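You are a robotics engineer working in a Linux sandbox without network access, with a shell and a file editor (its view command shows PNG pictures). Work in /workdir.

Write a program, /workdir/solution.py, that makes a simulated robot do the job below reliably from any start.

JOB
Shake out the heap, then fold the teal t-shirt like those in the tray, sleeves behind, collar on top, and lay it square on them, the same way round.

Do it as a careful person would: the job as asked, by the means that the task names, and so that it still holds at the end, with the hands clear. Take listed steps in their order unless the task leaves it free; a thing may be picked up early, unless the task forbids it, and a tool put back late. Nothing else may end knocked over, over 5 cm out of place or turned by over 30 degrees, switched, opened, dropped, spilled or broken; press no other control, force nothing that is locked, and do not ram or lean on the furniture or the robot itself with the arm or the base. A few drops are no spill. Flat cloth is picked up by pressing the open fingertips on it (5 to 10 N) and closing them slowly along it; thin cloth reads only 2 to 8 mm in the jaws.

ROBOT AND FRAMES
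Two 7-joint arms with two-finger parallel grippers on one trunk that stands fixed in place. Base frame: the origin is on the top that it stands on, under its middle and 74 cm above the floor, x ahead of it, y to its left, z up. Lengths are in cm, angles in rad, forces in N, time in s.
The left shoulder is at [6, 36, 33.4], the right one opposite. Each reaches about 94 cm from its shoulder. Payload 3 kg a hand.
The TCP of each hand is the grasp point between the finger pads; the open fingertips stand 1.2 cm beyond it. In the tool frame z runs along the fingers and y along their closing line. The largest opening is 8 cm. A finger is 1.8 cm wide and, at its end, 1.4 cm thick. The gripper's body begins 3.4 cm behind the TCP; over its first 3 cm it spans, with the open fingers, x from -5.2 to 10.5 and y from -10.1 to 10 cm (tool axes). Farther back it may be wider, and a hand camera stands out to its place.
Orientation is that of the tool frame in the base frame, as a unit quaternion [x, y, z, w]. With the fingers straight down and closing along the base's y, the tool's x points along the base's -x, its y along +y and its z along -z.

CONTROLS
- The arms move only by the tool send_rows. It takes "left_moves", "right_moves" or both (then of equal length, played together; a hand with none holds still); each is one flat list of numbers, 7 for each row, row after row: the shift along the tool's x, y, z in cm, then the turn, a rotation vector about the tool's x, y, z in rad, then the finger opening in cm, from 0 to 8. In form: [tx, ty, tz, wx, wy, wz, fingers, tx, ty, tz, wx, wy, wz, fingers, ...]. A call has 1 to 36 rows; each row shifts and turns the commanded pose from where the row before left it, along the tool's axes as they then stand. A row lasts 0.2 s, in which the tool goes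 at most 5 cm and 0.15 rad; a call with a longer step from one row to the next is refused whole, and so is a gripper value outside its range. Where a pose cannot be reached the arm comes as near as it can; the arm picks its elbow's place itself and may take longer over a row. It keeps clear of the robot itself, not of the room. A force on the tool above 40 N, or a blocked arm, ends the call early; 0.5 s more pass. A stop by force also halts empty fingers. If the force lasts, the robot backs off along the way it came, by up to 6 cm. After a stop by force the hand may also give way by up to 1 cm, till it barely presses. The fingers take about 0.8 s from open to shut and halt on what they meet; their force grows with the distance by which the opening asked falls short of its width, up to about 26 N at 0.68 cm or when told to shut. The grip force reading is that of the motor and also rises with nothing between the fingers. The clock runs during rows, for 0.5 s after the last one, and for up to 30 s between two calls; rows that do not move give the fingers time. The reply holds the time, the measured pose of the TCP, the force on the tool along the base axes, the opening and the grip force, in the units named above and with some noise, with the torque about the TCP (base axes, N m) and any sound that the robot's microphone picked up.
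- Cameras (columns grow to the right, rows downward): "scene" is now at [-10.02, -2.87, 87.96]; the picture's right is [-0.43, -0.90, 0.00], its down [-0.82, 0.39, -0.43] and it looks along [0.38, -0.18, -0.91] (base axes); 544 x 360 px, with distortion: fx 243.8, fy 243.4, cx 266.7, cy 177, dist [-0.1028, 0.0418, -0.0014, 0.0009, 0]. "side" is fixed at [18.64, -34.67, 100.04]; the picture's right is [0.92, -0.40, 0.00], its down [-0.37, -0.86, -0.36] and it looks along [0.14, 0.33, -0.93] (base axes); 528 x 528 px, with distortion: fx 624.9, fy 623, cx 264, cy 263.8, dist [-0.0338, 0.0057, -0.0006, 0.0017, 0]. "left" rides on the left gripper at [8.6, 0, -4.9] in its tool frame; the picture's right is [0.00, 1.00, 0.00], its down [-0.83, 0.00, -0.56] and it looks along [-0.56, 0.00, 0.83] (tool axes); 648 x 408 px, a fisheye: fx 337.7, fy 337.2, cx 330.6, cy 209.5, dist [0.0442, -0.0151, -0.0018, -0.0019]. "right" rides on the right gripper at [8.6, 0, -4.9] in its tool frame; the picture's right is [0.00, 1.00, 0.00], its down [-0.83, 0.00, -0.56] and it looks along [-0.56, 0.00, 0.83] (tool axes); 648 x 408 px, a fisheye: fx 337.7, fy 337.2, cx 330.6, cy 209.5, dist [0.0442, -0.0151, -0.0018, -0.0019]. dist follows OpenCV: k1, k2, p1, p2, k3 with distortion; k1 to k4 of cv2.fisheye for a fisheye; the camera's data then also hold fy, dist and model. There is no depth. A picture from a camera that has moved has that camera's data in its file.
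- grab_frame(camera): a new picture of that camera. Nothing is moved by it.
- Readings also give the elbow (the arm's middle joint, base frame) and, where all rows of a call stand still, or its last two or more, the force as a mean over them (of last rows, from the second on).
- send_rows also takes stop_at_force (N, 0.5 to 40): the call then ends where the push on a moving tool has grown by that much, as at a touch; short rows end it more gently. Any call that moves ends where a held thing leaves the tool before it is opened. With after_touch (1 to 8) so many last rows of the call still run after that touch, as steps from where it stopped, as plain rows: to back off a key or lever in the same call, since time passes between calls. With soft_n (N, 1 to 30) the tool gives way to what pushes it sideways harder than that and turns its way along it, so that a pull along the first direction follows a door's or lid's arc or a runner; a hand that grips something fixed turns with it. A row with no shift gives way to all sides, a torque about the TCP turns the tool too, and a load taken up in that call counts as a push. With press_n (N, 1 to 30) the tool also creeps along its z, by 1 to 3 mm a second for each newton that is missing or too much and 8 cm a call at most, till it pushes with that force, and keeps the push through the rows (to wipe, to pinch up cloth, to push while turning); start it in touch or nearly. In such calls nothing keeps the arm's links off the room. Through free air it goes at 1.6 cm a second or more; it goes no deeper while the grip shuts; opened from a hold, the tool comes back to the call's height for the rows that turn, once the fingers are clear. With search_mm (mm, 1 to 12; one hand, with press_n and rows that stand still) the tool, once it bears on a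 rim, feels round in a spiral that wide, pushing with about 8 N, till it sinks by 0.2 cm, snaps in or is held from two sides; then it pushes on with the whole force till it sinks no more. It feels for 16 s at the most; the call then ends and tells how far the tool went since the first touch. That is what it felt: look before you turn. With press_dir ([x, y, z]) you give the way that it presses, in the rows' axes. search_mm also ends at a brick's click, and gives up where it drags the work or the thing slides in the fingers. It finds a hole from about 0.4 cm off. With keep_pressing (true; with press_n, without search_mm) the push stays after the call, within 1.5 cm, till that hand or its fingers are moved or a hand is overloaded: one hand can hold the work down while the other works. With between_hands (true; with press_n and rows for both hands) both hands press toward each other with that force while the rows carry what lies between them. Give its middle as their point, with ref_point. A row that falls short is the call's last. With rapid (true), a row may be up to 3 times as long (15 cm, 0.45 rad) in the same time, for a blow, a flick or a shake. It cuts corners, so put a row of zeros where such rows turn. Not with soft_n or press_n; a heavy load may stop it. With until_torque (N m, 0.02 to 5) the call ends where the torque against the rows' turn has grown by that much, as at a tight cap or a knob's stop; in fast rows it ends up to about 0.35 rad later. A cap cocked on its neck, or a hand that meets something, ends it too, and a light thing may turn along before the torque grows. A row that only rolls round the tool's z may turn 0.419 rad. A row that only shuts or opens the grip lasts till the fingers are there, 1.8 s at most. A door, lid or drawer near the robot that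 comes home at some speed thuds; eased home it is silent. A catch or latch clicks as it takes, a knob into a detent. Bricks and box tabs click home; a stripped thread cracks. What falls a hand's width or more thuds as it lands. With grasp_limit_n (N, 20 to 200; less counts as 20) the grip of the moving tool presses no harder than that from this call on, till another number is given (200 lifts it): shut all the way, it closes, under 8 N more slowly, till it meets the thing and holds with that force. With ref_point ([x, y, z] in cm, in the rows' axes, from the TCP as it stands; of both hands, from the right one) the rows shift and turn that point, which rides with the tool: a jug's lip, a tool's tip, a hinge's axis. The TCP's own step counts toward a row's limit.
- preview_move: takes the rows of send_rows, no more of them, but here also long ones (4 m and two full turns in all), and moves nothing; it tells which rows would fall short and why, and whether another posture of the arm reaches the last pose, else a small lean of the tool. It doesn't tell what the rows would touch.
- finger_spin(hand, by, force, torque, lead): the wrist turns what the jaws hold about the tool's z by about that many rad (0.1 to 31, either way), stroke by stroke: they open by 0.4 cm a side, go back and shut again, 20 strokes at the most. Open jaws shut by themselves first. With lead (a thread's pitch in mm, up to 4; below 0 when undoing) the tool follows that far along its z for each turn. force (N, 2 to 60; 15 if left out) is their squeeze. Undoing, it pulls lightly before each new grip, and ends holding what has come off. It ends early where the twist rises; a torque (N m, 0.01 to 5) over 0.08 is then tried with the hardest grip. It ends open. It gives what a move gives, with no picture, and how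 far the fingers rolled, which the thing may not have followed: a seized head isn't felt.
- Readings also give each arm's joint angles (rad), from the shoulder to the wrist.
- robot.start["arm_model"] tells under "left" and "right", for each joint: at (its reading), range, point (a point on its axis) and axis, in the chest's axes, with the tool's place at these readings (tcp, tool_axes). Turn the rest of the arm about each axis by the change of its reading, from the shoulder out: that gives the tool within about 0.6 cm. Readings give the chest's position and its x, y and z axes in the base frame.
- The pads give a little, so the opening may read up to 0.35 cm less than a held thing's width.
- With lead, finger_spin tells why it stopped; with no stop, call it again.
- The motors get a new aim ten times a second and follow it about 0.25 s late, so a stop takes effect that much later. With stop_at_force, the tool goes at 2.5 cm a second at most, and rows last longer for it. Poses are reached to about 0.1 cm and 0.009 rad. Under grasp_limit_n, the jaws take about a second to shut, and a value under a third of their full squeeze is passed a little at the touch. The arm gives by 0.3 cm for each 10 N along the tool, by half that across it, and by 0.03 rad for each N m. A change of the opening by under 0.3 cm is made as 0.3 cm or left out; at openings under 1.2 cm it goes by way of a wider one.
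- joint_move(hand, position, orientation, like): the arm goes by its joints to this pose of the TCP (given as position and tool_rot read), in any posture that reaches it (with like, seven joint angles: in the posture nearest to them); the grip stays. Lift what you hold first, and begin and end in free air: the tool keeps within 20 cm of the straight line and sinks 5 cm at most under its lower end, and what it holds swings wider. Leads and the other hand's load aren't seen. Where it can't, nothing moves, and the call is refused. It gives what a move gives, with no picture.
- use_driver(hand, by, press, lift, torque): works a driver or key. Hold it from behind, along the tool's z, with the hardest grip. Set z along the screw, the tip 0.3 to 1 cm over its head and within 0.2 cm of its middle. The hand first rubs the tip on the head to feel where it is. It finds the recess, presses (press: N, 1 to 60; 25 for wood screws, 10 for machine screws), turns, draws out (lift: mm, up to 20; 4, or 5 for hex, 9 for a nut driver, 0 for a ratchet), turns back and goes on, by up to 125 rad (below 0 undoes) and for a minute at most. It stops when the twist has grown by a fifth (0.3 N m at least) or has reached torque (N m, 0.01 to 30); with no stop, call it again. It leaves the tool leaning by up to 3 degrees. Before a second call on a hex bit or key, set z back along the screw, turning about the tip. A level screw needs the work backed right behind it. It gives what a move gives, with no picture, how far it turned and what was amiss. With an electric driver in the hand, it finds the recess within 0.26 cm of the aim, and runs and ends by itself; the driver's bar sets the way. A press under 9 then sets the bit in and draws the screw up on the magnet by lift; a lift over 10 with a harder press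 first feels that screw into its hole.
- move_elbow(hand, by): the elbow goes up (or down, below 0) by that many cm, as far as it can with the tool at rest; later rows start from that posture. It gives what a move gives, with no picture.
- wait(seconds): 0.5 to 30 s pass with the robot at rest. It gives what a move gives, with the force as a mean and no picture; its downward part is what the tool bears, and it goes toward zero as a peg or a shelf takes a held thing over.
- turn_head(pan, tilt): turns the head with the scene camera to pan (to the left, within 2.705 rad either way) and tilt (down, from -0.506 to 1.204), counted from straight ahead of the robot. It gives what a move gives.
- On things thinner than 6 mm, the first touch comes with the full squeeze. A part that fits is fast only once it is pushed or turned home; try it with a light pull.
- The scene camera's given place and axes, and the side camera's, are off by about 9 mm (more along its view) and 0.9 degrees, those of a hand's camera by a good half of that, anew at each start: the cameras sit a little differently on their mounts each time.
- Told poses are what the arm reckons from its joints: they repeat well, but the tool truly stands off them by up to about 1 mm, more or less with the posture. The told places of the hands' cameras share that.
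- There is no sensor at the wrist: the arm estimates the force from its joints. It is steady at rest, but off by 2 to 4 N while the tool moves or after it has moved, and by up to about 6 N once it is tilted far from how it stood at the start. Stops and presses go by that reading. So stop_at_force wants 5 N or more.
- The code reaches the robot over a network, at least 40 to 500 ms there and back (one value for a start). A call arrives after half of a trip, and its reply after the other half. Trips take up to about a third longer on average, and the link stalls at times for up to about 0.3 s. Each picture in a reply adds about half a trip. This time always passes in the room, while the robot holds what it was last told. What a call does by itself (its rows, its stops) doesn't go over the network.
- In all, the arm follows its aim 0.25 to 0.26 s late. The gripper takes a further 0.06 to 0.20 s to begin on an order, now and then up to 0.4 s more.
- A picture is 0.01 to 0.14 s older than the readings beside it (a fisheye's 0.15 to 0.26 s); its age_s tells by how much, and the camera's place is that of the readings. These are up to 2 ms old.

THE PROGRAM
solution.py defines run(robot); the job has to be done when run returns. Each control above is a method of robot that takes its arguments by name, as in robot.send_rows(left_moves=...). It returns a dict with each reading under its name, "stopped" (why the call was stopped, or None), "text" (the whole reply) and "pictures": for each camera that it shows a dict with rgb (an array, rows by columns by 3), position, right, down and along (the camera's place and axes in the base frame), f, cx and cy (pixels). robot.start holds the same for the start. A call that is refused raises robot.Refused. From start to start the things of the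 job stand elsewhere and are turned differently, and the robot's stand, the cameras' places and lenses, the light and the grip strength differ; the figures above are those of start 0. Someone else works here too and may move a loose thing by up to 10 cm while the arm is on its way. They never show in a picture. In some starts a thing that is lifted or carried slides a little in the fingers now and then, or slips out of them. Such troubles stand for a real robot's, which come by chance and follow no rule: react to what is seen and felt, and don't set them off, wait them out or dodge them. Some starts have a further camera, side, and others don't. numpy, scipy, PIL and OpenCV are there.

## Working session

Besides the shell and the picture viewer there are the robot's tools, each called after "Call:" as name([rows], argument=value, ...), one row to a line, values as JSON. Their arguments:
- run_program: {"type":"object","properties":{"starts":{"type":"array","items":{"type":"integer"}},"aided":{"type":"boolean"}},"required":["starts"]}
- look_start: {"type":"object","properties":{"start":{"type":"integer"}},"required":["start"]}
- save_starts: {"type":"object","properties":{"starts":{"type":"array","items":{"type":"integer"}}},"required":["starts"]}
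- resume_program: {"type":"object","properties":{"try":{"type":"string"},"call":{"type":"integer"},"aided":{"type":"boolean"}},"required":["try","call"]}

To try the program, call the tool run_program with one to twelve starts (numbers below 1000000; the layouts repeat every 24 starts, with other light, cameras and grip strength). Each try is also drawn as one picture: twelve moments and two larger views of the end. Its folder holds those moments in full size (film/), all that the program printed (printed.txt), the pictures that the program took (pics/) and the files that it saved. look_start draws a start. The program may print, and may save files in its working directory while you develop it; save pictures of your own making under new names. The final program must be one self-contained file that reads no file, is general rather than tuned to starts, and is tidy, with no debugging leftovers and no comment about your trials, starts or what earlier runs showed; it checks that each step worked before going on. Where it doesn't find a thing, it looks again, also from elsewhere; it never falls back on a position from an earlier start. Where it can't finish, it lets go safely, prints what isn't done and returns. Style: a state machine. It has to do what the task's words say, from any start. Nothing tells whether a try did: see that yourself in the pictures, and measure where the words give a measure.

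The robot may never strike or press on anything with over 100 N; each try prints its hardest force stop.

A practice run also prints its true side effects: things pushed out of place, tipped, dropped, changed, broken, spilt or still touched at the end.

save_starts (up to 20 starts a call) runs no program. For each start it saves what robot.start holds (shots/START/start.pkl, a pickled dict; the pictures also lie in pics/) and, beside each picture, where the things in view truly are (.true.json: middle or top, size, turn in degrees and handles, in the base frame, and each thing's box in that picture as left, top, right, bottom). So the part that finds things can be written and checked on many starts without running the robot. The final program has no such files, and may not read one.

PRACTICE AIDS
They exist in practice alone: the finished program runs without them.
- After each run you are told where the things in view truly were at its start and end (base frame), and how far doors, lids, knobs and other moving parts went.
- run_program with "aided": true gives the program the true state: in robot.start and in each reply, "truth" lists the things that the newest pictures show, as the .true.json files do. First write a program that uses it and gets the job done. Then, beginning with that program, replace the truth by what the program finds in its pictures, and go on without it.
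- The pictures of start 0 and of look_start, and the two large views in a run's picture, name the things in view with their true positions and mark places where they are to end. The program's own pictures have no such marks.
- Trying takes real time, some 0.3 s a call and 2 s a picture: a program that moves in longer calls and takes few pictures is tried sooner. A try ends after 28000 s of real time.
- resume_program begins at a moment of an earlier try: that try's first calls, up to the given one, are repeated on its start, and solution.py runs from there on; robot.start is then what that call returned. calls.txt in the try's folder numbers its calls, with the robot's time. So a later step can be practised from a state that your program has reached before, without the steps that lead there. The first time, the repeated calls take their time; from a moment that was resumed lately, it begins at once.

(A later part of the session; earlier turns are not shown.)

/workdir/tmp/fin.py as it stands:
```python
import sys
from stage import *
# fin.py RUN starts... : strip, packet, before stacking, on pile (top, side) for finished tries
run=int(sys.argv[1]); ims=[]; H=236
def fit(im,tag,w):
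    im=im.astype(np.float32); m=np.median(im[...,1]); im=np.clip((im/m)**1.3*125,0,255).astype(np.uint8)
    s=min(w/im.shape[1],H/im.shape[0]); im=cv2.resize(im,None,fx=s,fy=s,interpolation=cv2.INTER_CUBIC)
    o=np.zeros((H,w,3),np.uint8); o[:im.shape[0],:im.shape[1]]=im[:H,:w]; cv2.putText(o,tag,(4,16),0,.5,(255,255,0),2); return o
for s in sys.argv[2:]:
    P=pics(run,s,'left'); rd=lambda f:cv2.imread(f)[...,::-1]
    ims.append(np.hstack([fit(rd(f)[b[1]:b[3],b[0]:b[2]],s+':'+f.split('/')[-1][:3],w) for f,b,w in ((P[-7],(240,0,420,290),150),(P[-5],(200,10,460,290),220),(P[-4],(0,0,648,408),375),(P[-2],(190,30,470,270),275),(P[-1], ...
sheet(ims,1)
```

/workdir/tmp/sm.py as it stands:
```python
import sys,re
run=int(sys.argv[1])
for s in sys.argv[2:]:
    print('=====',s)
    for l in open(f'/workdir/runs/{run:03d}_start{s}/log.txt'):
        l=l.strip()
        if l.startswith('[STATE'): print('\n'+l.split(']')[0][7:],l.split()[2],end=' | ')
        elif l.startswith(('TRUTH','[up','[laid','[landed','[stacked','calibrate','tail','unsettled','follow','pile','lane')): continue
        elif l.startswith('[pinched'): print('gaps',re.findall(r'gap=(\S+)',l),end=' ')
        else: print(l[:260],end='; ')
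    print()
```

Call:
run_program(starts=[63,68,62,64,66,49,51,52,53,56,57,58], aided=true)

```text
start 63: the program ran to its end; ended at 341 s after 157 calls; force stops 0; side effects: none; picture: runs/044_start63/film.png
truly, at the start (base frame, cm): teal t-shirt middle [30.5, -32.7, 3.2], its own corners (two of the hem, then the upper outer ends) [[38.1, -30.5, 0.1], [31.3, -32.9, 0.1], [23.5, -24.2, 0.1], [37.6, -38.9, 0.1]], the middle of its top edge [21.8, -32.3, 0.5], 21% lying open
truly, at the end (base frame, cm): teal t-shirt middle [52.0, 36.7, 6.0], its own corners (two of the hem, then the upper outer ends) [[43.4, 29.2, 5.5], [43.8, 39.3, 5.5], [50.9, 33.2, 6.5], [48.9, 38.3, 6.2]], the middle of its top edge [40.8, 35.4, 4.7], 27% lying open; folded teal t-shirt middle [50.6, 36.2, 3.5], turned 99.0 degrees; folded teal t-shirt middle [49.5, 35.1, 1.4], turned 97.0 degrees; t-shirt tray middle [50.1, 35.7, 1.2], turned 98.0 degrees

start 68: the program ran to its end; ended at 465 s after 226 calls; force stops 0; side effects: shop tee on the floor; picture: runs/044_start68/film.png
truly, at the start (base frame, cm): teal t-shirt middle [24.4, -27.0, 3.2], its own corners (two of the hem, then the upper outer ends) [[31.9, -29.8, 0.1], [24.9, -27.6, 0.1], [23.9, -16.0, 0.1], [26.3, -36.3, 0.1]], the middle of its top edge [17.7, -21.5, 0.5], 20% lying open
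truly, at the end (base frame, cm): teal t-shirt middle [56.1, -8.5, -71.8], its own corners (two of the hem, then the upper outer ends) [[55.8, -29.4, -71.5], [50.3, -5.6, -73.1], [56.5, 15.4, -72.6], [53.9, -27.8, -73.9]], the middle of its top edge [58.4, -7.4, -73.8], 26% lying open; folded teal t-shirt middle [38.5, 40.7, 3.5], turned 96.0 degrees; folded teal t-shirt middle [37.3, 39.9, 1.4], turned 93.0 degrees; t-shirt tray middle [38.1, 40.2, 1.2], turned 94.0 degrees
Not done: the shirt does not lie folded on the pile (the shirt is neither on the table nor on the pile).

start 62: the program ran to its end; ended at 312 s after 160 calls; force stops 3, the hardest at 40 N; side effects: none; picture: runs/044_start62/film.png
truly, at the start (base frame, cm): teal t-shirt middle [32.4, -32.2, 3.2], its own corners (two of the hem, then the upper outer ends) [[40.0, -29.8, 0.1], [33.2, -32.4, 0.1], [25.3, -23.8, 0.1], [39.6, -38.3, 0.1]], the middle of its top edge [23.7, -32.0, 0.5], 21% lying open
truly, at the end (base frame, cm): teal t-shirt middle [52.7, 34.3, 6.0], its own corners (two of the hem, then the upper outer ends) [[45.3, 28.4, 6.3], [45.4, 40.1, 5.4], [49.8, 29.9, 7.1], [49.7, 37.6, 5.8]], the middle of its top edge [41.3, 32.2, 4.7], 28% lying open; folded teal t-shirt middle [51.1, 33.9, 3.5], turned 96.0 degrees; folded teal t-shirt middle [49.9, 33.0, 1.4], turned 94.0 degrees; t-shirt tray middle [50.6, 33.4, 1.2], turned 95.0 degrees

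start 64: the program ran to its end; ended at 332 s after 159 calls; force stops 2, the hardest at 40 N; side effects: none; picture: runs/044_start64/film.png
truly, at the start (base frame, cm): teal t-shirt middle [26.0, -34.4, 3.2], its own corners (two of the hem, then the upper outer ends) [[33.9, -35.4, 0.1], [26.6, -34.8, 0.1], [23.0, -23.7, 0.1], [30.0, -42.9, 0.1]], the middle of its top edge [18.2, -30.5, 0.5], 20% lying open
truly, at the end (base frame, cm): teal t-shirt middle [52.2, 34.9, 5.8], its own corners (two of the hem, then the upper outer ends) [[43.2, 29.6, 6.3], [43.8, 40.5, 5.6], [49.2, 30.7, 6.1], [49.3, 37.7, 5.1]], the middle of its top edge [41.0, 33.3, 4.8], 29% lying open; folded teal t-shirt middle [49.8, 35.1, 3.5], turned 88.0 degrees; folded teal t-shirt middle [48.8, 35.1, 1.4], turned 85.0 degrees; t-shirt tray middle [49.3, 34.7, 1.2], turned 86.0 degrees

start 66: the program ran to its end; ended at 330 s after 156 calls; force stops 0; side effects: none; picture: runs/044_start66/film.png
truly, at the start (base frame, cm): teal t-shirt middle [23.6, -25.2, 3.2], its own corners (two of the hem, then the upper outer ends) [[31.0, -28.0, 0.1], [24.0, -25.8, 0.1], [23.0, -14.2, 0.1], [25.5, -34.5, 0.1]], the middle of its top edge [16.8, -19.8, 0.5], 21% lying open
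truly, at the end (base frame, cm): teal t-shirt middle [50.5, 39.8, 6.0], its own corners (two of the hem, then the upper outer ends) [[43.7, 32.2, 5.0], [43.2, 42.4, 6.4], [48.0, 36.2, 6.7], [45.3, 42.2, 6.5]], the middle of its top edge [39.3, 39.2, 4.7], 27% lying open; folded teal t-shirt middle [49.0, 39.5, 3.5], turned 99.0 degrees; folded teal t-shirt middle [47.9, 38.4, 1.4], turned 96.0 degrees; t-shirt tray middle [48.6, 39.0, 1.2], turned 98.0 degrees

start 49: the program ran to its end; ended at 305 s after 155 calls; force stops 0; side effects: none; picture: runs/044_start49/film.png
truly, at the start (base frame, cm): teal t-shirt middle [21.2, -19.4, 3.2], its own corners (two of the hem, then the upper outer ends) [[29.1, -18.9, 0.1], [21.9, -19.8, 0.1], [16.2, -9.6, 0.1], [26.8, -27.1, 0.1]], the middle of its top edge [12.8, -17.2, 0.5], 21% lying open
truly, at the end (base frame, cm): teal t-shirt middle [46.2, 39.2, 6.0], its own corners (two of the hem, then the upper outer ends) [[38.0, 32.1, 5.0], [35.7, 40.7, 5.6], [46.2, 34.4, 7.2], [42.8, 43.3, 5.7]], the middle of its top edge [35.5, 36.4, 4.8], 26% lying open; folded teal t-shirt middle [44.3, 39.1, 3.5], turned 104.0 degrees; folded teal t-shirt middle [43.3, 37.8, 1.4], turned 102.0 degrees; t-shirt tray middle [43.9, 38.5, 1.2], turned 103.0 degrees

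start 51: the program ran to its end; ended at 310 s after 151 calls; force stops 0; side effects: none; picture: runs/044_start51/film.png
truly, at the start (base frame, cm): teal t-shirt middle [23.1, -18.0, 3.2], its own corners (two of the hem, then the upper outer ends) [[31.0, -18.6, 0.1], [23.7, -18.4, 0.1], [19.6, -7.5, 0.1], [27.4, -26.4, 0.1]], the middle of its top edge [15.1, -14.6, 0.5], 20% lying open
truly, at the end (base frame, cm): teal t-shirt middle [44.1, 37.9, 6.0], its own corners (two of the hem, then the upper outer ends) [[35.0, 35.0, 4.9], [39.3, 46.2, 6.5], [42.0, 34.9, 7.0], [42.8, 41.9, 5.8]], the middle of its top edge [32.3, 40.5, 4.7], 28% lying open; folded teal t-shirt middle [42.5, 38.6, 3.5], turned 77.0 degrees; folded teal t-shirt middle [41.5, 38.7, 1.4], turned 75.0 degrees; t-shirt tray middle [41.8, 38.3, 1.2], turned 76.0 degrees

start 52: the program ran to its end; ended at 296 s after 157 calls; force stops 0; side effects: none; picture: runs/044_start52/film.png
truly, at the start (base frame, cm): teal t-shirt middle [35.5, -21.8, 3.2], its own corners (two of the hem, then the upper outer ends) [[43.4, -21.2, 0.1], [36.2, -22.2, 0.1], [30.3, -12.1, 0.1], [41.2, -29.4, 0.1]], the middle of its top edge [27.1, -19.8, 0.5], 20% lying open
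truly, at the end (base frame, cm): teal t-shirt middle [52.5, 42.3, 5.9], its own corners (two of the hem, then the upper outer ends) [[42.8, 37.3, 5.1], [41.9, 47.4, 5.0], [50.9, 38.2, 6.9], [48.9, 46.1, 5.7]], the middle of its top edge [41.7, 43.8, 4.8], 27% lying open; folded teal t-shirt middle [50.2, 41.4, 3.5], turned 91.0 degrees; folded teal t-shirt middle [49.2, 41.0, 1.4], turned 88.0 degrees; t-shirt tray middle [49.7, 40.9, 1.2], turned 90.0 degrees

start 53: the program ran to its end; ended at 319 s after 152 calls; force stops 0; side effects: none; picture: runs/044_start53/film.png
truly, at the start (base frame, cm): teal t-shirt middle [27.4, -26.2, 3.2], its own corners (two of the hem, then the upper outer ends) [[35.3, -26.9, 0.1], [28.0, -26.6, 0.1], [23.9, -15.7, 0.1], [31.7, -34.6, 0.1]], the middle of its top edge [19.4, -22.7, 0.5], 20% lying open
truly, at the end (base frame, cm): teal t-shirt middle [42.5, 39.5, 6.0], its own corners (two of the hem, then the upper outer ends) [[34.2, 35.0, 5.4], [32.8, 43.9, 5.1], [40.4, 35.6, 6.4], [39.3, 44.0, 5.5]], the middle of its top edge [31.1, 38.9, 4.7], 26% lying open; folded teal t-shirt middle [41.0, 39.7, 3.5], turned 94.0 degrees; folded teal t-shirt middle [39.8, 39.1, 1.4], turned 91.0 degrees; t-shirt tray middle [40.5, 39.2, 1.2], turned 92.0 degrees

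start 56: the program ran to its end; ended at 295 s after 151 calls; force stops 0; side effects: none; picture: runs/044_start56/film.png
truly, at the start (base frame, cm): teal t-shirt middle [26.6, -29.3, 3.2], its own corners (two of the hem, then the upper outer ends) [[34.5, -28.5, 0.1], [27.3, -29.7, 0.1], [21.2, -19.7, 0.1], [32.5, -36.8, 0.1]], the middle of its top edge [18.2, -27.5, 0.5], 20% lying open
truly, at the end (base frame, cm): teal t-shirt middle [44.4, 39.8, 5.9], its own corners (two of the hem, then the upper outer ends) [[36.5, 34.0, 5.4], [36.8, 44.9, 5.4], [42.0, 35.7, 7.0], [41.7, 42.2, 5.3]], the middle of its top edge [31.8, 38.6, 4.7], 29% lying open; folded teal t-shirt middle [42.9, 39.7, 3.5], turned 91.0 degrees; folded teal t-shirt middle [41.9, 39.4, 1.4], turned 88.0 degrees; t-shirt tray middle [42.4, 39.3, 1.2], turned 89.0 degrees

start 57: the program ran to its end; ended at 297 s after 152 calls; force stops 0; side effects: none; picture: runs/044_start57/film.png
truly, at the start (base frame, cm): teal t-shirt middle [29.6, -26.5, 3.2], its own corners (two of the hem, then the upper outer ends) [[37.4, -27.3, 0.1], [30.2, -26.9, 0.1], [26.3, -15.9, 0.1], [33.7, -35.0, 0.1]], the middle of its top edge [21.6, -22.8, 0.5], 20% lying open
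truly, at the end (base frame, cm): teal t-shirt middle [42.4, 40.1, 6.0], its own corners (two of the hem, then the upper outer ends) [[33.3, 32.8, 5.1], [34.6, 42.5, 5.3], [41.3, 37.7, 6.4], [38.1, 44.5, 5.9]], the middle of its top edge [31.1, 39.0, 4.7], 27% lying open; folded teal t-shirt middle [41.3, 39.0, 3.5], turned 100.0 degrees; folded teal t-shirt middle [40.2, 37.8, 1.4], turned 98.0 degrees; t-shirt tray middle [40.8, 38.5, 1.2], turned 99.0 degrees

start 58: the program ran to its end; ended at 253 s after 128 calls; force stops 0; side effects: shop tee is still touched; picture: runs/044_start58/film.png
truly, at the start (base frame, cm): teal t-shirt middle [29.0, -28.7, 3.2], its own corners (two of the hem, then the upper outer ends) [[36.7, -30.7, 0.1], [29.6, -29.2, 0.1], [27.3, -17.8, 0.1], [32.0, -37.7, 0.1]], the middle of its top edge [21.7, -24.0, 0.5], 20% lying open
truly, at the end (base frame, cm): teal t-shirt middle [40.9, -2.8, 0.7], its own corners (two of the hem, then the upper outer ends) [[18.9, -5.5, 2.0], [19.1, 0.0, 2.4], [50.5, -6.8, 1.1], [52.1, -0.7, 2.9]], the middle of its top edge [60.8, -2.3, 0.2], 52% lying open; folded teal t-shirt middle [42.4, 39.4, 1.4], turned 95.0 degrees; t-shirt tray middle [43.1, 39.8, 1.2], turned 96.0 degrees; folded teal t-shirt middle [43.6, 40.3, 3.5], turned 97.0 degrees
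Not done: the shirt does not lie folded on the pile (stopped in row 1 (left hand): the arm was blocked (arm near the other arm); the commanded pose is now the measured one).
```

```bash
cd /workdir && python3 tmp/sm.py 44 68 58 62 64 63 | cut -c1-700
```

```text
===== 68

survey t=0.0 | edge 58.2; 
shake_out t=50.1 | gaps ['0.43', '8.0'] 
hang t=62.4 | 
take_end t=74.0 | gaps ['0.41', '0.36'] 
open_out t=88.0 | 
inspect t=102.7 | inspect area 1018.6 cut False hem [42.39, -19.36] 99.61 0.95 motif 0.0 edge 58.2; 
take_corners t=110.8 | corners 1.36 [27.17, -29.35] [27.13, 22.46] [56.3, -17.07]; gaps ['0.35', '0.38'] 
lay_out t=127.2 | 
inspect t=143.7 | inspect area 949.08 cut False hem [32.59, -2.24] -3.25 0.46 motif 0.0 edge 58.2; tips [[25.4, 21.24], [24.56, 24.31]]; 
draw_flat t=152.2 | gaps ['0.22', '0.34'] 
inspect t=175.5 | inspect area 1389.88 cut False hem [21.3, -2.58] -1.98 0.44 motif 0.0 edge 58.2; tips [[25.44, 33.05], [24.18, 34.12]]; 
fold_left t=184.5 | side 1 [23.94, 32.05]; gaps ['0.34', '0.31'] 
fold_right t=206.7 | half [-0.57, -0.35] 2.69 0.14 9.71; side -1 [23.07, 32.6]; gaps ['0.23', '0.28'] 
fold_hem t=236.0 | measure [20.78, -3.51] 0.01 width 17.48 length 40.61 out 0.51; gaps ['0.42', '0.35'] 
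stack t=268.8 | measure [44.82, -4.01] 0.06 width 18.3 length 18.12 out 0.39; SETBACK the hem is not folded up neatly; 
recover t=280.5 | 
inspect t=280.5 | inspect area 297.72 cut False hem [45.2, -4.19] 3.82 4.2 motif 0.0 edge 58.2; 
shake_out t=283.8 | gaps ['0.47', '3.55'] 
hang t=295.7 | 
take_end t=307.1 | 
shake_out t=318.4 | gaps ['0.41', '3.55'] 
hang t=327.9 | 
take_end t=339.2 | gaps ['0.4', '0.35'] 
open_out t=353.7 | 
inspect t=368.8 | inspect area 1081.52 cut False hem [44.73, -15.68] 104.5 1.1 motif 0.0 edge 58.2; 
take_corners t=377.3 | corners 2.13 [28.09, -25.74] [26.23, 24.79] [58.87, -11.86]; gaps ['0.32', '0.4'] 
lay_out t=392.2 | 
inspect t=409.3 | 
check t=433.1 | check [-8.75, -10.5] [8.53, 10.33] 335.12 21.0 print -0.04 0.01 0.08 overhang -0.15; SETBACK the shirt is neither on the table nor on the pile; 
recover t=441.1 | 
inspect t=441.1 | 
withdraw t=460.7 | 
===== 58

survey t=0.0 | edge 63.2; 
shake_out t=41.1 | gaps ['0.44', '8.0'] 
hang t=52.4 | 
take_end t=63.5 | gaps ['0.44', '0.36'] 
open_out t=76.5 | 
inspect t=90.1 | inspect area 1003.24 cut False hem [52.3, 6.08] -151.88 1.49 motif 0.0 edge 63.2; 
take_corners t=98.2 | corners 1.09 [28.41, -28.15] [27.71, 21.43] [58.85, -14.68]; gaps ['0.48', '0.32'] 
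lay_out t=113.7 | 
inspect t=129.3 | inspect area 1000.24 cut False hem [35.7, -1.24] -4.64 0.46 motif 0.0 edge 63.2; tips [[24.14, 20.81], [25.51, 24.33]]; 
draw_flat t=136.8 | gaps ['0.4', '0.32'] 
inspect t=159.2 | inspect area 1511.56 cut False hem [19.97, -2.43] -0.12 0.6 motif 0.0 edge 63.2; tips [[25.36, 32.45], [24.49, 33.6]]; neck 0.78 42.06 0.56; 
fold_left t=167.3 | side 1 [23.25, 31.92]; gaps ['0.28', '0.4'] 
fold_right t=188.6 | half [-0.04, 1.03] -3.08 0.54 10.73; side -1 [22.15, 33.18]; gaps ['0.28', '0.32'] 
fold_hem t=216.3 | measure [19.4, -2.84] 0.01 width 18.28 length 44.5 out 0.49; gaps ['0.36', '0.6'] SHORT stopped in row 1 (left hand): the arm was blocked (arm near the other arm); the commanded pose is now the measured one []; SETBACK stopped in row 1 (left hand): the arm was blocked (arm near the other arm); the commanded pose is now the measured one; 
recover t=241.4 | SHORT stopped in row 1 (left hand): the arm was blocked (arm near the other arm); the commanded pose is now the measured one []; SETBACK stopped in row 1 (left hand): the arm was blocked (arm near the other arm); the commanded pose is now the measured one; 
recover t=245.1 | SHORT stopped in row 1 (left hand): the arm was blocked (arm near the other arm); the commanded pose is now the measured one []; SETBACK stopped in row 1 (left hand): the arm was blocked (arm near the other arm); the commanded pose is now the measured one; 
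recover t=245.9 | SHORT stopped in row 1 (left hand): the arm was blocked (arm near the other arm); the commanded pose is now the measured one []; SETBACK stopped in row 1 (left hand): the arm was blocked (arm near the other arm); the commanded pose is now the measured one; 
recover t=246.7 | SHORT stopped in row 1 (left hand): the arm was blocked (arm near the other arm); the commanded pose is now the measured one []; SETBACK stopped in row 1 (left hand): the arm was blocked (arm near the other arm); the commanded pose is now the measured one; 
recover t=247.5 | SHORT stopped in row 1 (left hand): the arm was blocked (arm near the other arm); the commanded pose is now the measured one []; SETBACK stopped in row 1 (left hand): the arm was blocked (arm near the other arm); the commanded pose is now the measured one; 
recover t=248.3 | SHORT stopped in row 1 (left hand): the arm was blocked (arm near the other arm); the commanded pose is now the measured one []; SETBACK stopped in row 1 (left hand): the arm was blocked (arm near the other arm); the commanded pose is now the measured one; 
recover t=249.1 | SHORT stopped in row 1 (left hand): the arm was blocked (arm near the other arm); the commanded pose is now the measured one []; SETBACK stopped in row 1 (left hand): the arm was blocked (arm near the other arm); the commanded pose is now the measured one; 
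recover t=249.9 | SHORT stopped in row 1 (left hand): the arm was blocked (arm near the other arm); the commanded pose is now the measured one []; SETBACK stopped in row 1 (left hand): the arm was blocked (arm near the other arm); the commanded pose is now the measured one; 
recover t=251.0 | SHORT stopped in row 1 (left hand): the arm was blocked (arm near the other arm); the commanded pose is now the measured one []; SETBACK stopped in row 1 (left hand): the arm was blocked (arm near the other arm); the commanded pose is now the measured one; 
withdraw t=251.8 | SHORT stopped in row 1 (left hand): the arm was blocked (arm near the other arm); the commanded pose is now the measured one []; SETBACK stopped in row 1 (left hand): the arm was blocked (arm near the other arm); the commanded pose is now the measured one; 
===== 62

survey t=0.0 | edge 68.0; 
shake_out t=45.0 | gaps ['0.5', '7.99'] 
hang t=55.4 | 
take_end t=66.3 | gaps ['0.5', '0.76'] 
open_out t=79.7 | 
inspect t=93.3 | inspect area 988.28 cut False hem [46.7, -27.08] 103.33 0.86 motif 0.0 edge 68.0; 
take_corners t=101.5 | corners 1.71 [28.45, -33.79] [28.6, 12.92] [60.49, -24.03]; SHORT stopped in row 13 (left hand): the force on the tool passed its limit at 40 N (the readings are from after the stop); the commanded pose is now the measured one []; SHORT stopped in row 3 (left hand): the force on the tool passed its limit at 40 N (the readings are from after the stop); the commanded pose is now the measured one []; SHORT stopped in row 2 (left hand): the force on the tool passed its limit at 40 N (the readings are from after the stop); the commanded pose is now the measured one []; gaps ['0.47', '0.5'] 
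lay_out t=117.6 | 
inspect t=133.5 | inspect area 1023.24 cut False hem [38.02, -8.41] -5.41 0.4 motif 0.0 edge 68.0; tips [[24.57, 19.01], [25.51, 23.41]]; 
draw_flat t=140.8 | gaps ['0.25', '0.25'] 
inspect t=162.5 | inspect area 1497.68 cut False hem [22.95, -9.52] -1.19 0.49 motif 0.0 edge 68.0; tips [[25.51, 32.06], [24.47, 33.61]]; neck 0.81 41.79 0.47; 
fold_left t=170.9 | side 1 [23.38, 31.55]; gaps ['0.29', '0.32'] 
fold_right t=192.6 | half [-0.16, 0.33] -0.97 0.47 9.94; side -1 [22.8, 32.28]; gaps ['0.25', '0.32'] 
fold_hem t=220.9 | measure [22.4, -10.1] 0.0 width 18.37 length 43.85 out 0.13; gaps ['0.43', '0.43'] 
stack t=250.2 | measure [44.32, -10.39] 0.04 width 18.9 length 22.0 out 0.3; gaps ['0.76', '0.83'] elbow right -6.99 [23.01, -20.49, 56.6]; 
check t=292.4 | check [-9.84, -11.33] [11.1, 11.99] 410.44 20.04 print 0.13 -1.21 3.16 overhang 2.19; 
withdraw t=308.1 | 
===== 64

survey t=0.0 | edge 68.0; 
shake_out t=50.5 | gaps ['0.55', '8.0'] 
hang t=61.9 | 
take_end t=73.3 | gaps ['0.35', '0.46'] 
open_out t=87.8 | 
inspect t=102.3 | inspect area 1015.04 cut False hem [30.31, -4.82] -4.08 1.66 motif 0.0 edge 68.0; 
take_corners t=110.0 | corners 1.35 [30.45, -34.14] [29.42, 15.91] [60.74, -21.61]; SHORT stopped in row 13 (left hand): the force on the tool passed its limit at 40 N (the readings are from after the stop); the commanded pose is now the measured one []; SHORT stopped in row 2 (left hand): the force on the tool passed its limit at 40 N (the readings are from after the stop); the commanded pose is now the measured one []; gaps ['0.41', '0.43'] 
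lay_out t=126.1 | 
inspect t=141.9 | inspect area 1041.12 cut False hem [37.55, -7.67] -3.95 0.4 motif 0.0 edge 68.0; tips [[25.0, 19.76], [25.26, 23.44]]; 
draw_flat t=150.3 | gaps ['0.49', '0.38'] 
inspect t=174.2 | inspect area 1482.72 cut False hem [22.48, -8.83] -0.05 0.46 motif 0.0 edge 68.0; tips [[25.35, 32.13], [24.67, 32.66]]; neck 0.49 41.19 0.48; 
fold_left t=182.6 | side 1 [23.47, 31.43]; gaps ['0.46', '0.29'] 
fold_right t=205.2 | half [-0.6, 0.32] -1.14 0.44 10.05; side -1 [22.42, 32.1]; gaps ['0.23', '0.41'] 
fold_hem t=233.3 | measure [21.39, -9.91] 0.02 width 18.6 length 43.96 out 0.25; gaps ['0.38', '0.64'] 
stack t=265.1 | measure [43.9, -10.13] 0.08 width 20.18 length 22.31 out 0.5; gaps ['0.81', '0.84'] elbow right -6.04 [20.8, -18.92, 56.89]; 
check t=311.6 | check [-10.28, -10.89] [10.56, 12.29] 424.92 21.6 print -0.38 -0.02 3.61 overhang 1.7; 
withdraw t=327.4 | 
===== 63

survey t=0.0 | edge 67.8; 
shake_out t=50.5 | gaps ['0.34', '8.01'] 
hang t=61.7 | 
take_end t=73.3 | gaps ['0.34', '0.34'] 
open_out t=87.9 | 
inspect t=103.2 | inspect area 1008.52 cut False hem [45.04, -24.15] 100.48 1.02 motif 0.0 edge 67.8; 
take_corners t=111.4 | corners 0.49 [29.86, -34.17] [29.64, 16.49] [58.93, -21.84]; gaps ['0.45', '0.34'] 
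lay_out t=127.9 | 
inspect t=144.2 | inspect area 1017.0 cut False hem [37.43, -7.08] -3.29 0.32 motif 0.0 edge 67.8; tips [[24.94, 20.01], [24.98, 22.95]]; 
draw_flat t=152.4 | gaps ['0.39', '0.42'] 
inspect t=176.0 | inspect area 1434.2 cut False hem [22.47, -7.74] -1.52 0.39 motif 0.0 edge 67.8; tips [[25.01, 30.86], [23.79, 32.65]]; neck 1.2 40.65 0.51; 
fold_left t=184.7 | side 1 [22.59, 30.59]; gaps ['0.25', '0.25'] 
fold_right t=207.1 | half [-0.91, 0.64] -1.33 0.39 9.05; side -1 [22.57, 31.76]; gaps ['0.22', '0.22'] 
fold_hem t=236.2 | measure [21.6, -7.88] -0.02 width 17.54 length 43.33 out 0.17; gaps ['0.28', '0.64'] 
stack t=271.6 | measure [44.06, -9.73] 0.07 width 18.34 length 21.73 out 0.25; gaps ['0.76', '0.64'] elbow right -7.16 [20.7, -17.11, 55.59]; 
check t=320.3 | check [-9.2, -10.84] [10.04, 11.16] 379.08 19.08 print 0.79 -1.16 3.27 overhang 1.31; 
withdraw t=336.5 | 
```

```bash
cd /workdir/tmp && python3 fin.py 44 63 62 64 66 49 && cp o.png o1.png && python3 fin.py 44 51 52 53 56 57 && cp o.png o2.png; cd ..; for s in 63 62 64 66 49 51 52 53 56 57; do echo $s $(grep -E "^check" runs/044_start$s/log.txt); done
```

```text
63 check [-9.2, -10.84] [10.04, 11.16] 379.08 19.08 print 0.79 -1.16 3.27 overhang 1.31
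62 check [-9.84, -11.33] [11.1, 11.99] 410.44 20.04 print 0.13 -1.21 3.16 overhang 2.19
64 check [-10.28, -10.89] [10.56, 12.29] 424.92 21.6 print -0.38 -0.02 3.61 overhang 1.7
66 check [-10.02, -10.99] [9.81, 11.79] 406.44 20.8 print 0.85 -1.01 3.16 overhang 1.1
49 check [-9.87, -10.59] [9.1, 11.56] 371.0 20.2 print -0.43 -0.41 3.56 overhang 1.13
51 check [-10.03, -11.57] [9.61, 11.9] 410.0 22.32 print -0.21 -1.65 3.73 overhang 1.18
52 check [-8.61, -10.45] [11.16, 12.43] 408.84 22.2 print 1.5 0.54 3.25 overhang 2.27
53 check [-9.6, -11.29] [9.42, 11.51] 382.24 20.08 print -0.18 -1.07 4.07 overhang 0.74
56 check [-9.95, -12.31] [10.57, 11.6] 431.6 22.08 print -0.14 -2.02 3.56 overhang 1.7
57 check [-8.44, -11.54] [10.48, 11.54] 386.68 23.08 print 1.22 -1.07 3.45 overhang 1.7
```

View /workdir/tmp/o1.png

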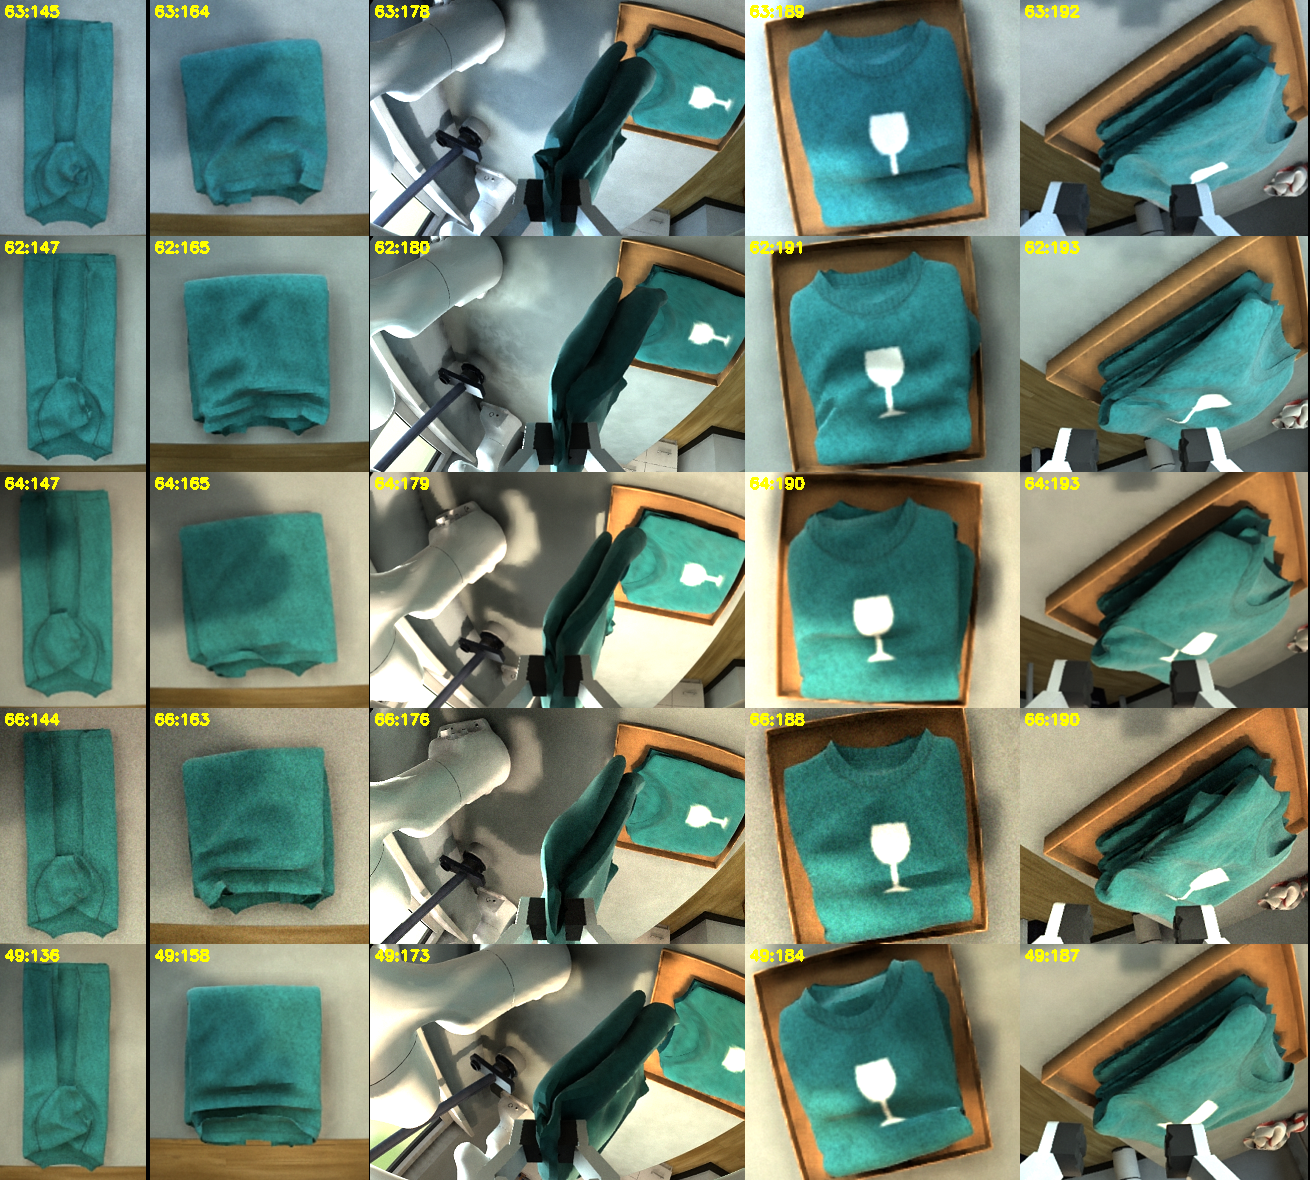

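View /workdir/tmp/o2.png

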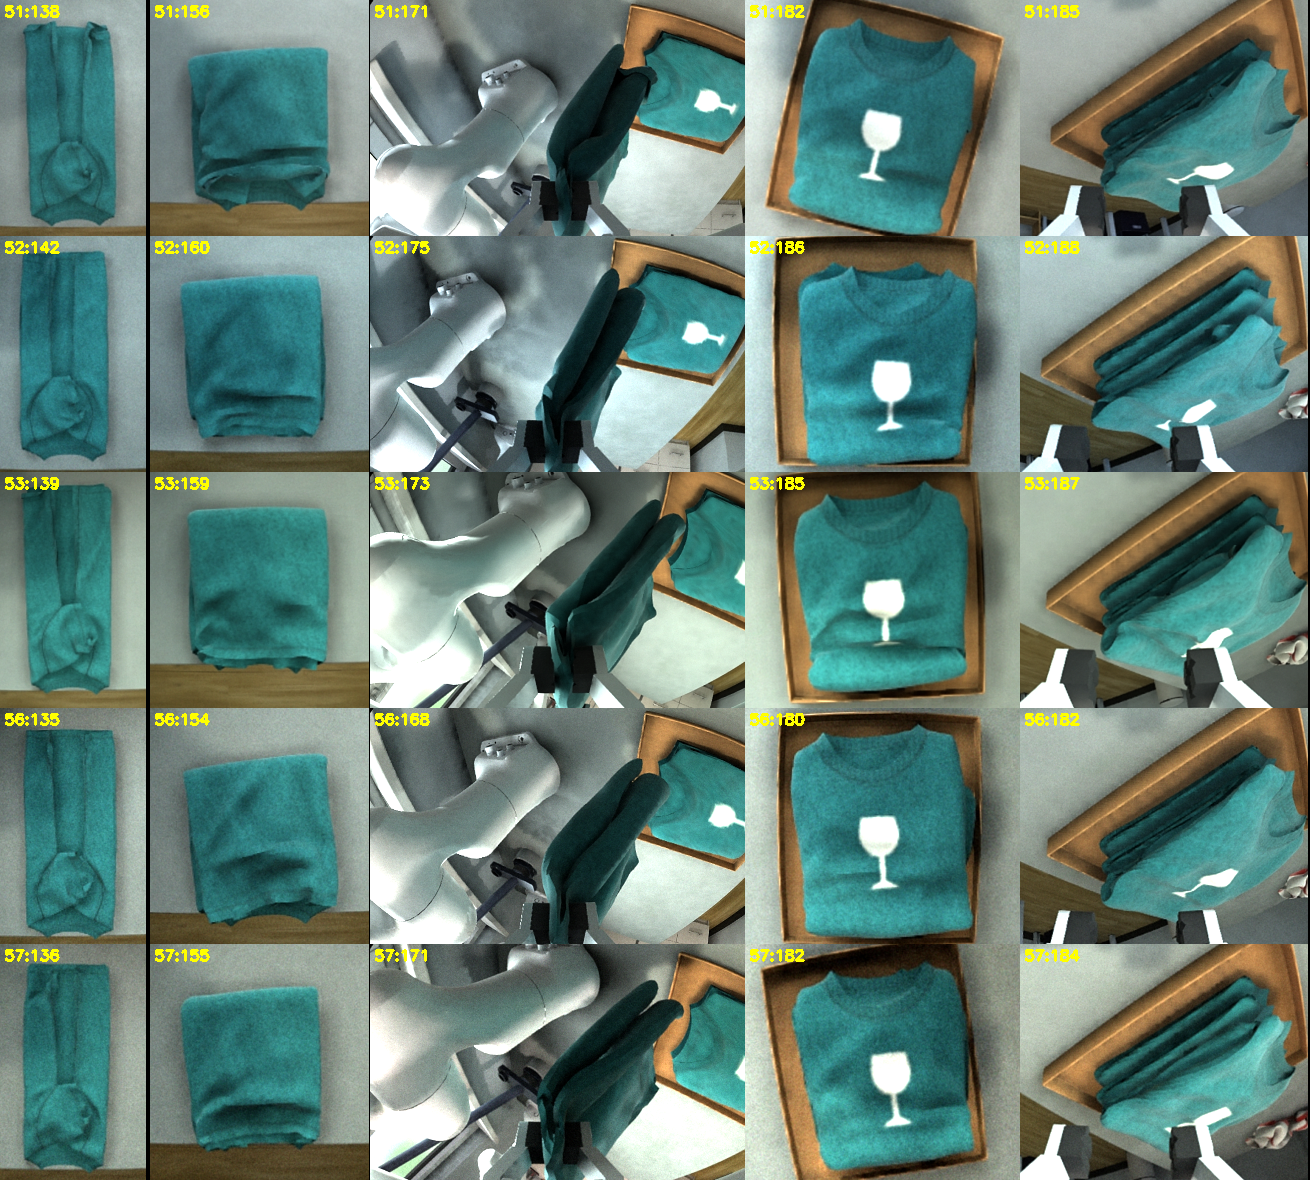

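```bash
cd /workdir && grep -E "pinched|STATE fold_hem|STATE recover" runs/044_start58/log.txt | tail -14 | head -5 | cut -c1-260; echo; for s in 62 64 63 66 49 51 52 53 56 57; do echo $s $(grep -A4 "STATE fold_hem" runs/044_start$s/log.txt | grep pinched | cut -c1-240); done; grep -A8 "STATE take_corners" runs/044_start62/log.txt | cut -c1-250; awk '/STATE fold_hem/{f=1} f' runs/044_start68/log.txt | head -14 | cut -c1-280
```

```text
[pinched] t=149.4 real=889 L [38.93, 11.68, 1.46, -1.67, -0.0, 0.0] gap=0.4 F=[0.0, 2.0, 4.5] E=[23.0, 26.0, 59.0] R [36.32, -15.46, 1.5, 1.48, -0.0, 0.01] gap=0.32 F=[-1.3, -0.9, 5.2] E=[22.0, -26.0, 60.0]
[pinched] t=181.0 real=1015 L [51.55, 21.39, 1.46, 0.02, -0.0, 0.0] gap=0.28 F=[1.1, 0.1, 4.8] E=[27.0, 30.0, 57.0] R [21.69, 11.96, 1.47, 0.01, -0.01, -0.0] gap=0.4 F=[-0.5, 1.2, 5.4] E=[13.0, -14.0, 57.0]
[pinched] t=208.8 real=1136 L [21.36, -15.88, 1.44, -0.04, 0.0, 0.0] gap=0.28 F=[0.1, 0.6, 6.0] E=[13.0, 13.0, 55.0] R [52.33, -24.78, 1.49, -0.04, 0.0, 0.01] gap=0.32 F=[-0.6, 2.5, 4.8] E=[27.0, -31.0, 58.0]
[STATE fold_hem] t=216.3 real=1210 L [21.69, -7.01, 13.82, -0.04, 0.0, 0.0] gap=3.0 F=[0.6, -0.6, 1.2] E=[10.0, 26.0, 64.0] R [53.08, -0.84, 13.67, -0.04, 0.0, -0.0] gap=3.0 F=[-1.2, -0.2, -0.4] E=[22.0, -25.0, 59.0]
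[pinched] t=239.4 real=1282 L [21.65, 4.38, 1.83, -1.56, 0.0, -0.19] gap=0.36 F=[-1.2, -1.0, 7.0] E=[20.0, 22.0, 59.0] R [21.63, -9.91, 1.79, 1.58, -0.0, 0.1] gap=0.6 F=[-0.2, 0.5, 4.8] E=[11.0, -18.0, 60.0]

62 [pinched] t=241.1 real=1150 L [24.56, -3.14, 1.89, -1.57, 0.0, -0.34] gap=0.43 F=[0.4, 0.2, 5.1] E=[27.0, 22.0, 54.0] R [24.62, -17.39, 1.83, 1.57, 0.0, -0.2] gap=0.43 F=[0.7, 0.3, 4.5] E=[19.0, -27.0, 62.0]
64 [pinched] t=256.1 real=1167 L [23.48, -2.9, 1.89, -1.55, 0.01, -0.35] gap=0.38 F=[-0.3, -1.2, 5.9] E=[25.0, 21.0, 55.0] R [23.74, -17.39, 1.78, 1.59, 0.0, -0.24] gap=0.64 F=[1.4, -0.6, 5.5] E=[18.0, -27.0, 62.0]
63 [pinched] t=262.1 real=1188 L [24.02, -1.38, 1.86, -1.6, -0.01, -0.35] gap=0.28 F=[1.0, 1.0, 4.7] E=[26.0, 23.0, 55.0] R [23.57, -14.76, 1.76, 1.55, 0.0, -0.1] gap=0.64 F=[-1.8, -0.6, 4.1] E=[17.0, -25.0, 62.0]
66 [pinched] t=255.5 real=1127 L [23.77, 1.53, 1.76, -1.54, 0.01, -0.25] gap=0.43 F=[1.7, 0.5, 6.2] E=[22.0, 21.0, 58.0] R [24.25, -12.78, 1.72, 1.6, -0.01, 0.05] gap=0.49 F=[-0.8, -2.5, 4.9] E=[19.0, -23.0, 60.0]
49
51 [pinched] t=235.6 real=1116 L [21.47, -1.98, 1.91, -1.55, 0.02, -0.35] gap=0.68 F=[-0.6, 0.3, 7.9] E=[26.0, 21.0, 55.0] R [21.8, -15.82, 1.78, 1.6, 0.01, -0.24] gap=0.68 F=[0.2, 3.0, 5.0] E=[17.0, -26.0, 62.0]
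52 [pinched] t=227.3 real=1094 L [23.89, 4.18, 1.77, -1.57, 0.01, -0.15] gap=0.7 F=[2.0, -1.7, 5.4] E=[19.0, 21.0, 60.0] R [23.82, -9.11, 1.74, 1.58, 0.0, 0.15] gap=0.5 F=[-0.9, -0.3, 6.5] E=[24.0, -25.0, 58.0]
53 [pinched] t=240.6 real=1283 L [22.66, 3.2, 1.73, -1.53, 0.01, -0.24] gap=0.61 F=[1.1, 0.5, 7.6] E=[21.0, 22.0, 58.0] R [21.78, -10.47, 1.74, 1.6, -0.0, 0.1] gap=0.5 F=[1.6, -0.3, 4.6] E=[12.0, -19.0, 60.0]
56 [pinched] t=223.7 real=1041 L [21.38, 2.14, 1.88, -1.57, 0.0, -0.36] gap=0.37 F=[-2.6, -1.5, 3.3] E=[-1.0, 15.0, 58.0] R [21.51, -12.07, 1.7, 1.57, 0.0, -0.05] gap=0.71 F=[0.9, -1.0, 5.3] E=[15.0, -22.0, 62.0]
57 [pinched] t=223.2 real=1044 L [21.47, 0.87, 1.89, -1.6, -0.01, -0.35] gap=0.66 F=[1.8, -0.6, 5.1] E=[30.0, 25.0, 52.0] R [21.33, -12.06, 1.68, 1.55, 0.0, -0.05] gap=0.82 F=[1.3, 0.9, 4.7] E=[15.0, -22.0, 62.0]
[STATE take_corners] t=101.5 real=461 L [44.42, -10.02, 52.59, -0.0, -0.31, 0.0] gap=3.49 F=[0.2, 1.3, 1.0] E=[20.0, 23.0, 60.0] R [41.09, -75.98, 28.0, 0.2, -0.0, -0.0] gap=3.49 F=[-0.2, 0.8, -0.2] E=[12.0, -42.0, 65.0]
corners 1.71 [28.45, -33.79] [28.6, 12.92] [60.49, -24.03]
SHORT stopped in row 13 (left hand): the force on the tool passed its limit at 40 N (the readings are from after the stop); the commanded pose is now the measured one [] 
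SHORT stopped in row 3 (left hand): the force on the tool passed its limit at 40 N (the readings are from after the stop); the commanded pose is now the measured one [] 
SHORT stopped in row 2 (left hand): the force on the tool passed its limit at 40 N (the readings are from after the stop); the commanded pose is now the measured one [] 
[pinched] t=116.7 real=538 L [29.7, 11.45, 1.24, -0.87, 0.0, 0.0] gap=0.47 F=[-1.1, 1.6, 6.2] E=[19.0, 23.0, 61.0] R [59.27, -23.01, 1.55, 2.28, -0.0, -0.0] gap=0.5 F=[-0.5, 1.0, 6.5] E=[30.0, -31.0, 55.0]
[STATE lay_out] t=117.6 real=552 L [29.69, 11.49, 2.21, -0.87, -0.0, 0.0] gap=0.47 F=[0.3, 0.2, 1.2] E=[18.0, 24.0, 61.0] R [59.18, -23.03, 2.51, 2.28, -0.0, -0.0] gap=0.47 F=[0.6, 0.1, 0.5] E=[29.0, -31.0, 56.0]
[up] t=124.3 real=647 L [49.93, 12.47, 43.11, -1.57, 0.01, 0.0] gap=0.47 F=[-1.4, 0.2, 0.2] E=[8.0, 36.0, 66.0] R [49.88, -34.38, 43.0, 1.57, -0.0, -0.0] gap=0.47 F=[-0.5, 1.7, 1.7] E=[2.0, -36.0, 66.0]
[laid] t=130.8 real=709 L [59.43, 12.68, 2.93, -1.57, -0.01, 0.0] gap=0.47 F=[-0.3, 0.0, 1.2] E=[28.0, 23.0, 54.0] R [59.48, -34.42, 3.03, 1.58, 0.0, -0.0] gap=0.47 F=[1.2, 0.6, 0.7] E=[29.0, -35.0, 57.0]
[STATE fold_hem] t=236.0 real=1208 L [22.77, -8.09, 13.83, 0.01, -0.01, -0.0] gap=3.04 F=[0.2, -0.5, -1.1] E=[10.0, 25.0, 64.0] R [53.38, 0.5, 13.79, 0.01, 0.0, -0.0] gap=2.98 F=[0.7, 0.8, 1.0] E=[23.0, -24.0, 59.0]
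  TRUTH  {'centre': [43.5, -3.3, 0.6], 'top_z': 2.5, 'own_corners': [[21.3, -6.8, 1.1], [21.3, -0.3, 2.0], [52.6, -7.9, 1.6], [54.0, 1.5, 2.3]], 'neck': [60.1, -1.9, -4.3], 'lies_open': 0.48}
measure [20.78, -3.51] 0.01 width 17.48 length 40.61 out 0.51
[pinched] t=260.2 real=1277 L [23.06, 3.08, 1.83, -1.57, 0.01, -0.21] gap=0.42 F=[1.4, 1.4, 4.4] E=[20.0, 21.0, 59.0] R [23.2, -10.13, 1.92, 1.58, -0.0, 0.15] gap=0.35 F=[0.5, -0.3, 4.9] E=[24.0, -26.0, 58.0]
[landed] t=265.8 real=1338 L [59.79, 3.62, 4.27, -1.56, -0.3, -0.2] gap=0.41 F=[-0.7, -1.1, -0.4] E=[33.0, 29.0, 50.0] R [59.95, -10.02, 4.27, 1.58, -0.3, 0.15] gap=0.35 F=[-2.4, 1.2, -0.1] E=[32.0, -29.0, 52.0]
[STATE stack] t=268.8 real=1375 L [59.85, 3.71, 15.28, -1.56, -0.3, -0.2] gap=3.5 F=[0.4, -1.2, -1.5] E=[29.0, 30.0, 56.0] R [59.93, -10.05, 15.34, 1.58, -0.29, 0.15] gap=3.55 F=[-0.4, 1.5, -1.5] E=[28.0, -30.0, 57.0]
  TRUTH  {'centre': [54.4, -3.4, 0.5], 'top_z': 3.5, 'own_corners': [[61.7, -6.4, -3.0], [61.1, -0.3, -3.5], [56.3, -8.1, 1.2], [57.5, 1.6, 1.6]], 'neck': [59.0, -1.6, -7.8], 'lies_open': 0.21}
pile [38.84, 40.78] 5.13 [17.79, 21.89] 376.68 [2.9, 0.17]
  TRUTH  {'centre': [54.4, -3.4, 0.5], 'top_z': 3.5, 'own_corners': [[61.7, -6.4, -3.0], [61.1, -0.3, -3.5], [56.3, -8.1, 1.2], [57.5, 1.6, 1.6]], 'neck': [59.0, -1.6, -7.8], 'lies_open': 0.21}
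measure [44.82, -4.01] 0.06 width 18.3 length 18.12 out 0.39
SETBACK the hem is not folded up neatly
[STATE recover] t=280.5 real=1404 L [59.5, -3.27, 29.96, -0.0, -0.44, 0.0] gap=3.5 F=[2.3, -0.6, 0.5] E=[29.0, 23.0, 53.0] R [41.1, -75.88, 27.93, 0.2, 0.0, 0.0] gap=3.55 F=[-0.9, 0.2, 0.9] E=[12.0, -42.0, 65.0]
[STATE inspect] t=280.5 real=1404 L [59.5, -3.27, 29.96, -0.0, -0.44, 0.0] gap=3.5 F=[2.3, -0.6, 0.5] E=[29.0, 23.0, 53.0] R [41.1, -75.88, 27.93, 0.2, 0.0, 0.0] gap=3.55 F=[-0.9, 0.2, 0.9] E=[12.0, -42.0, 65.0]
  TRUTH  {'centre': [54.4, -3.4, 0.5], 'top_z': 3.5, 'own_corners': [[61.7, -6.4, -3.0], [61.1, -0.3, -3.5], [56.3, -8.1, 1.2], [57.5, 1.6, 1.6]], 'neck': [59.0, -1.6, -7.8], 'lies_open': 0.21}
```

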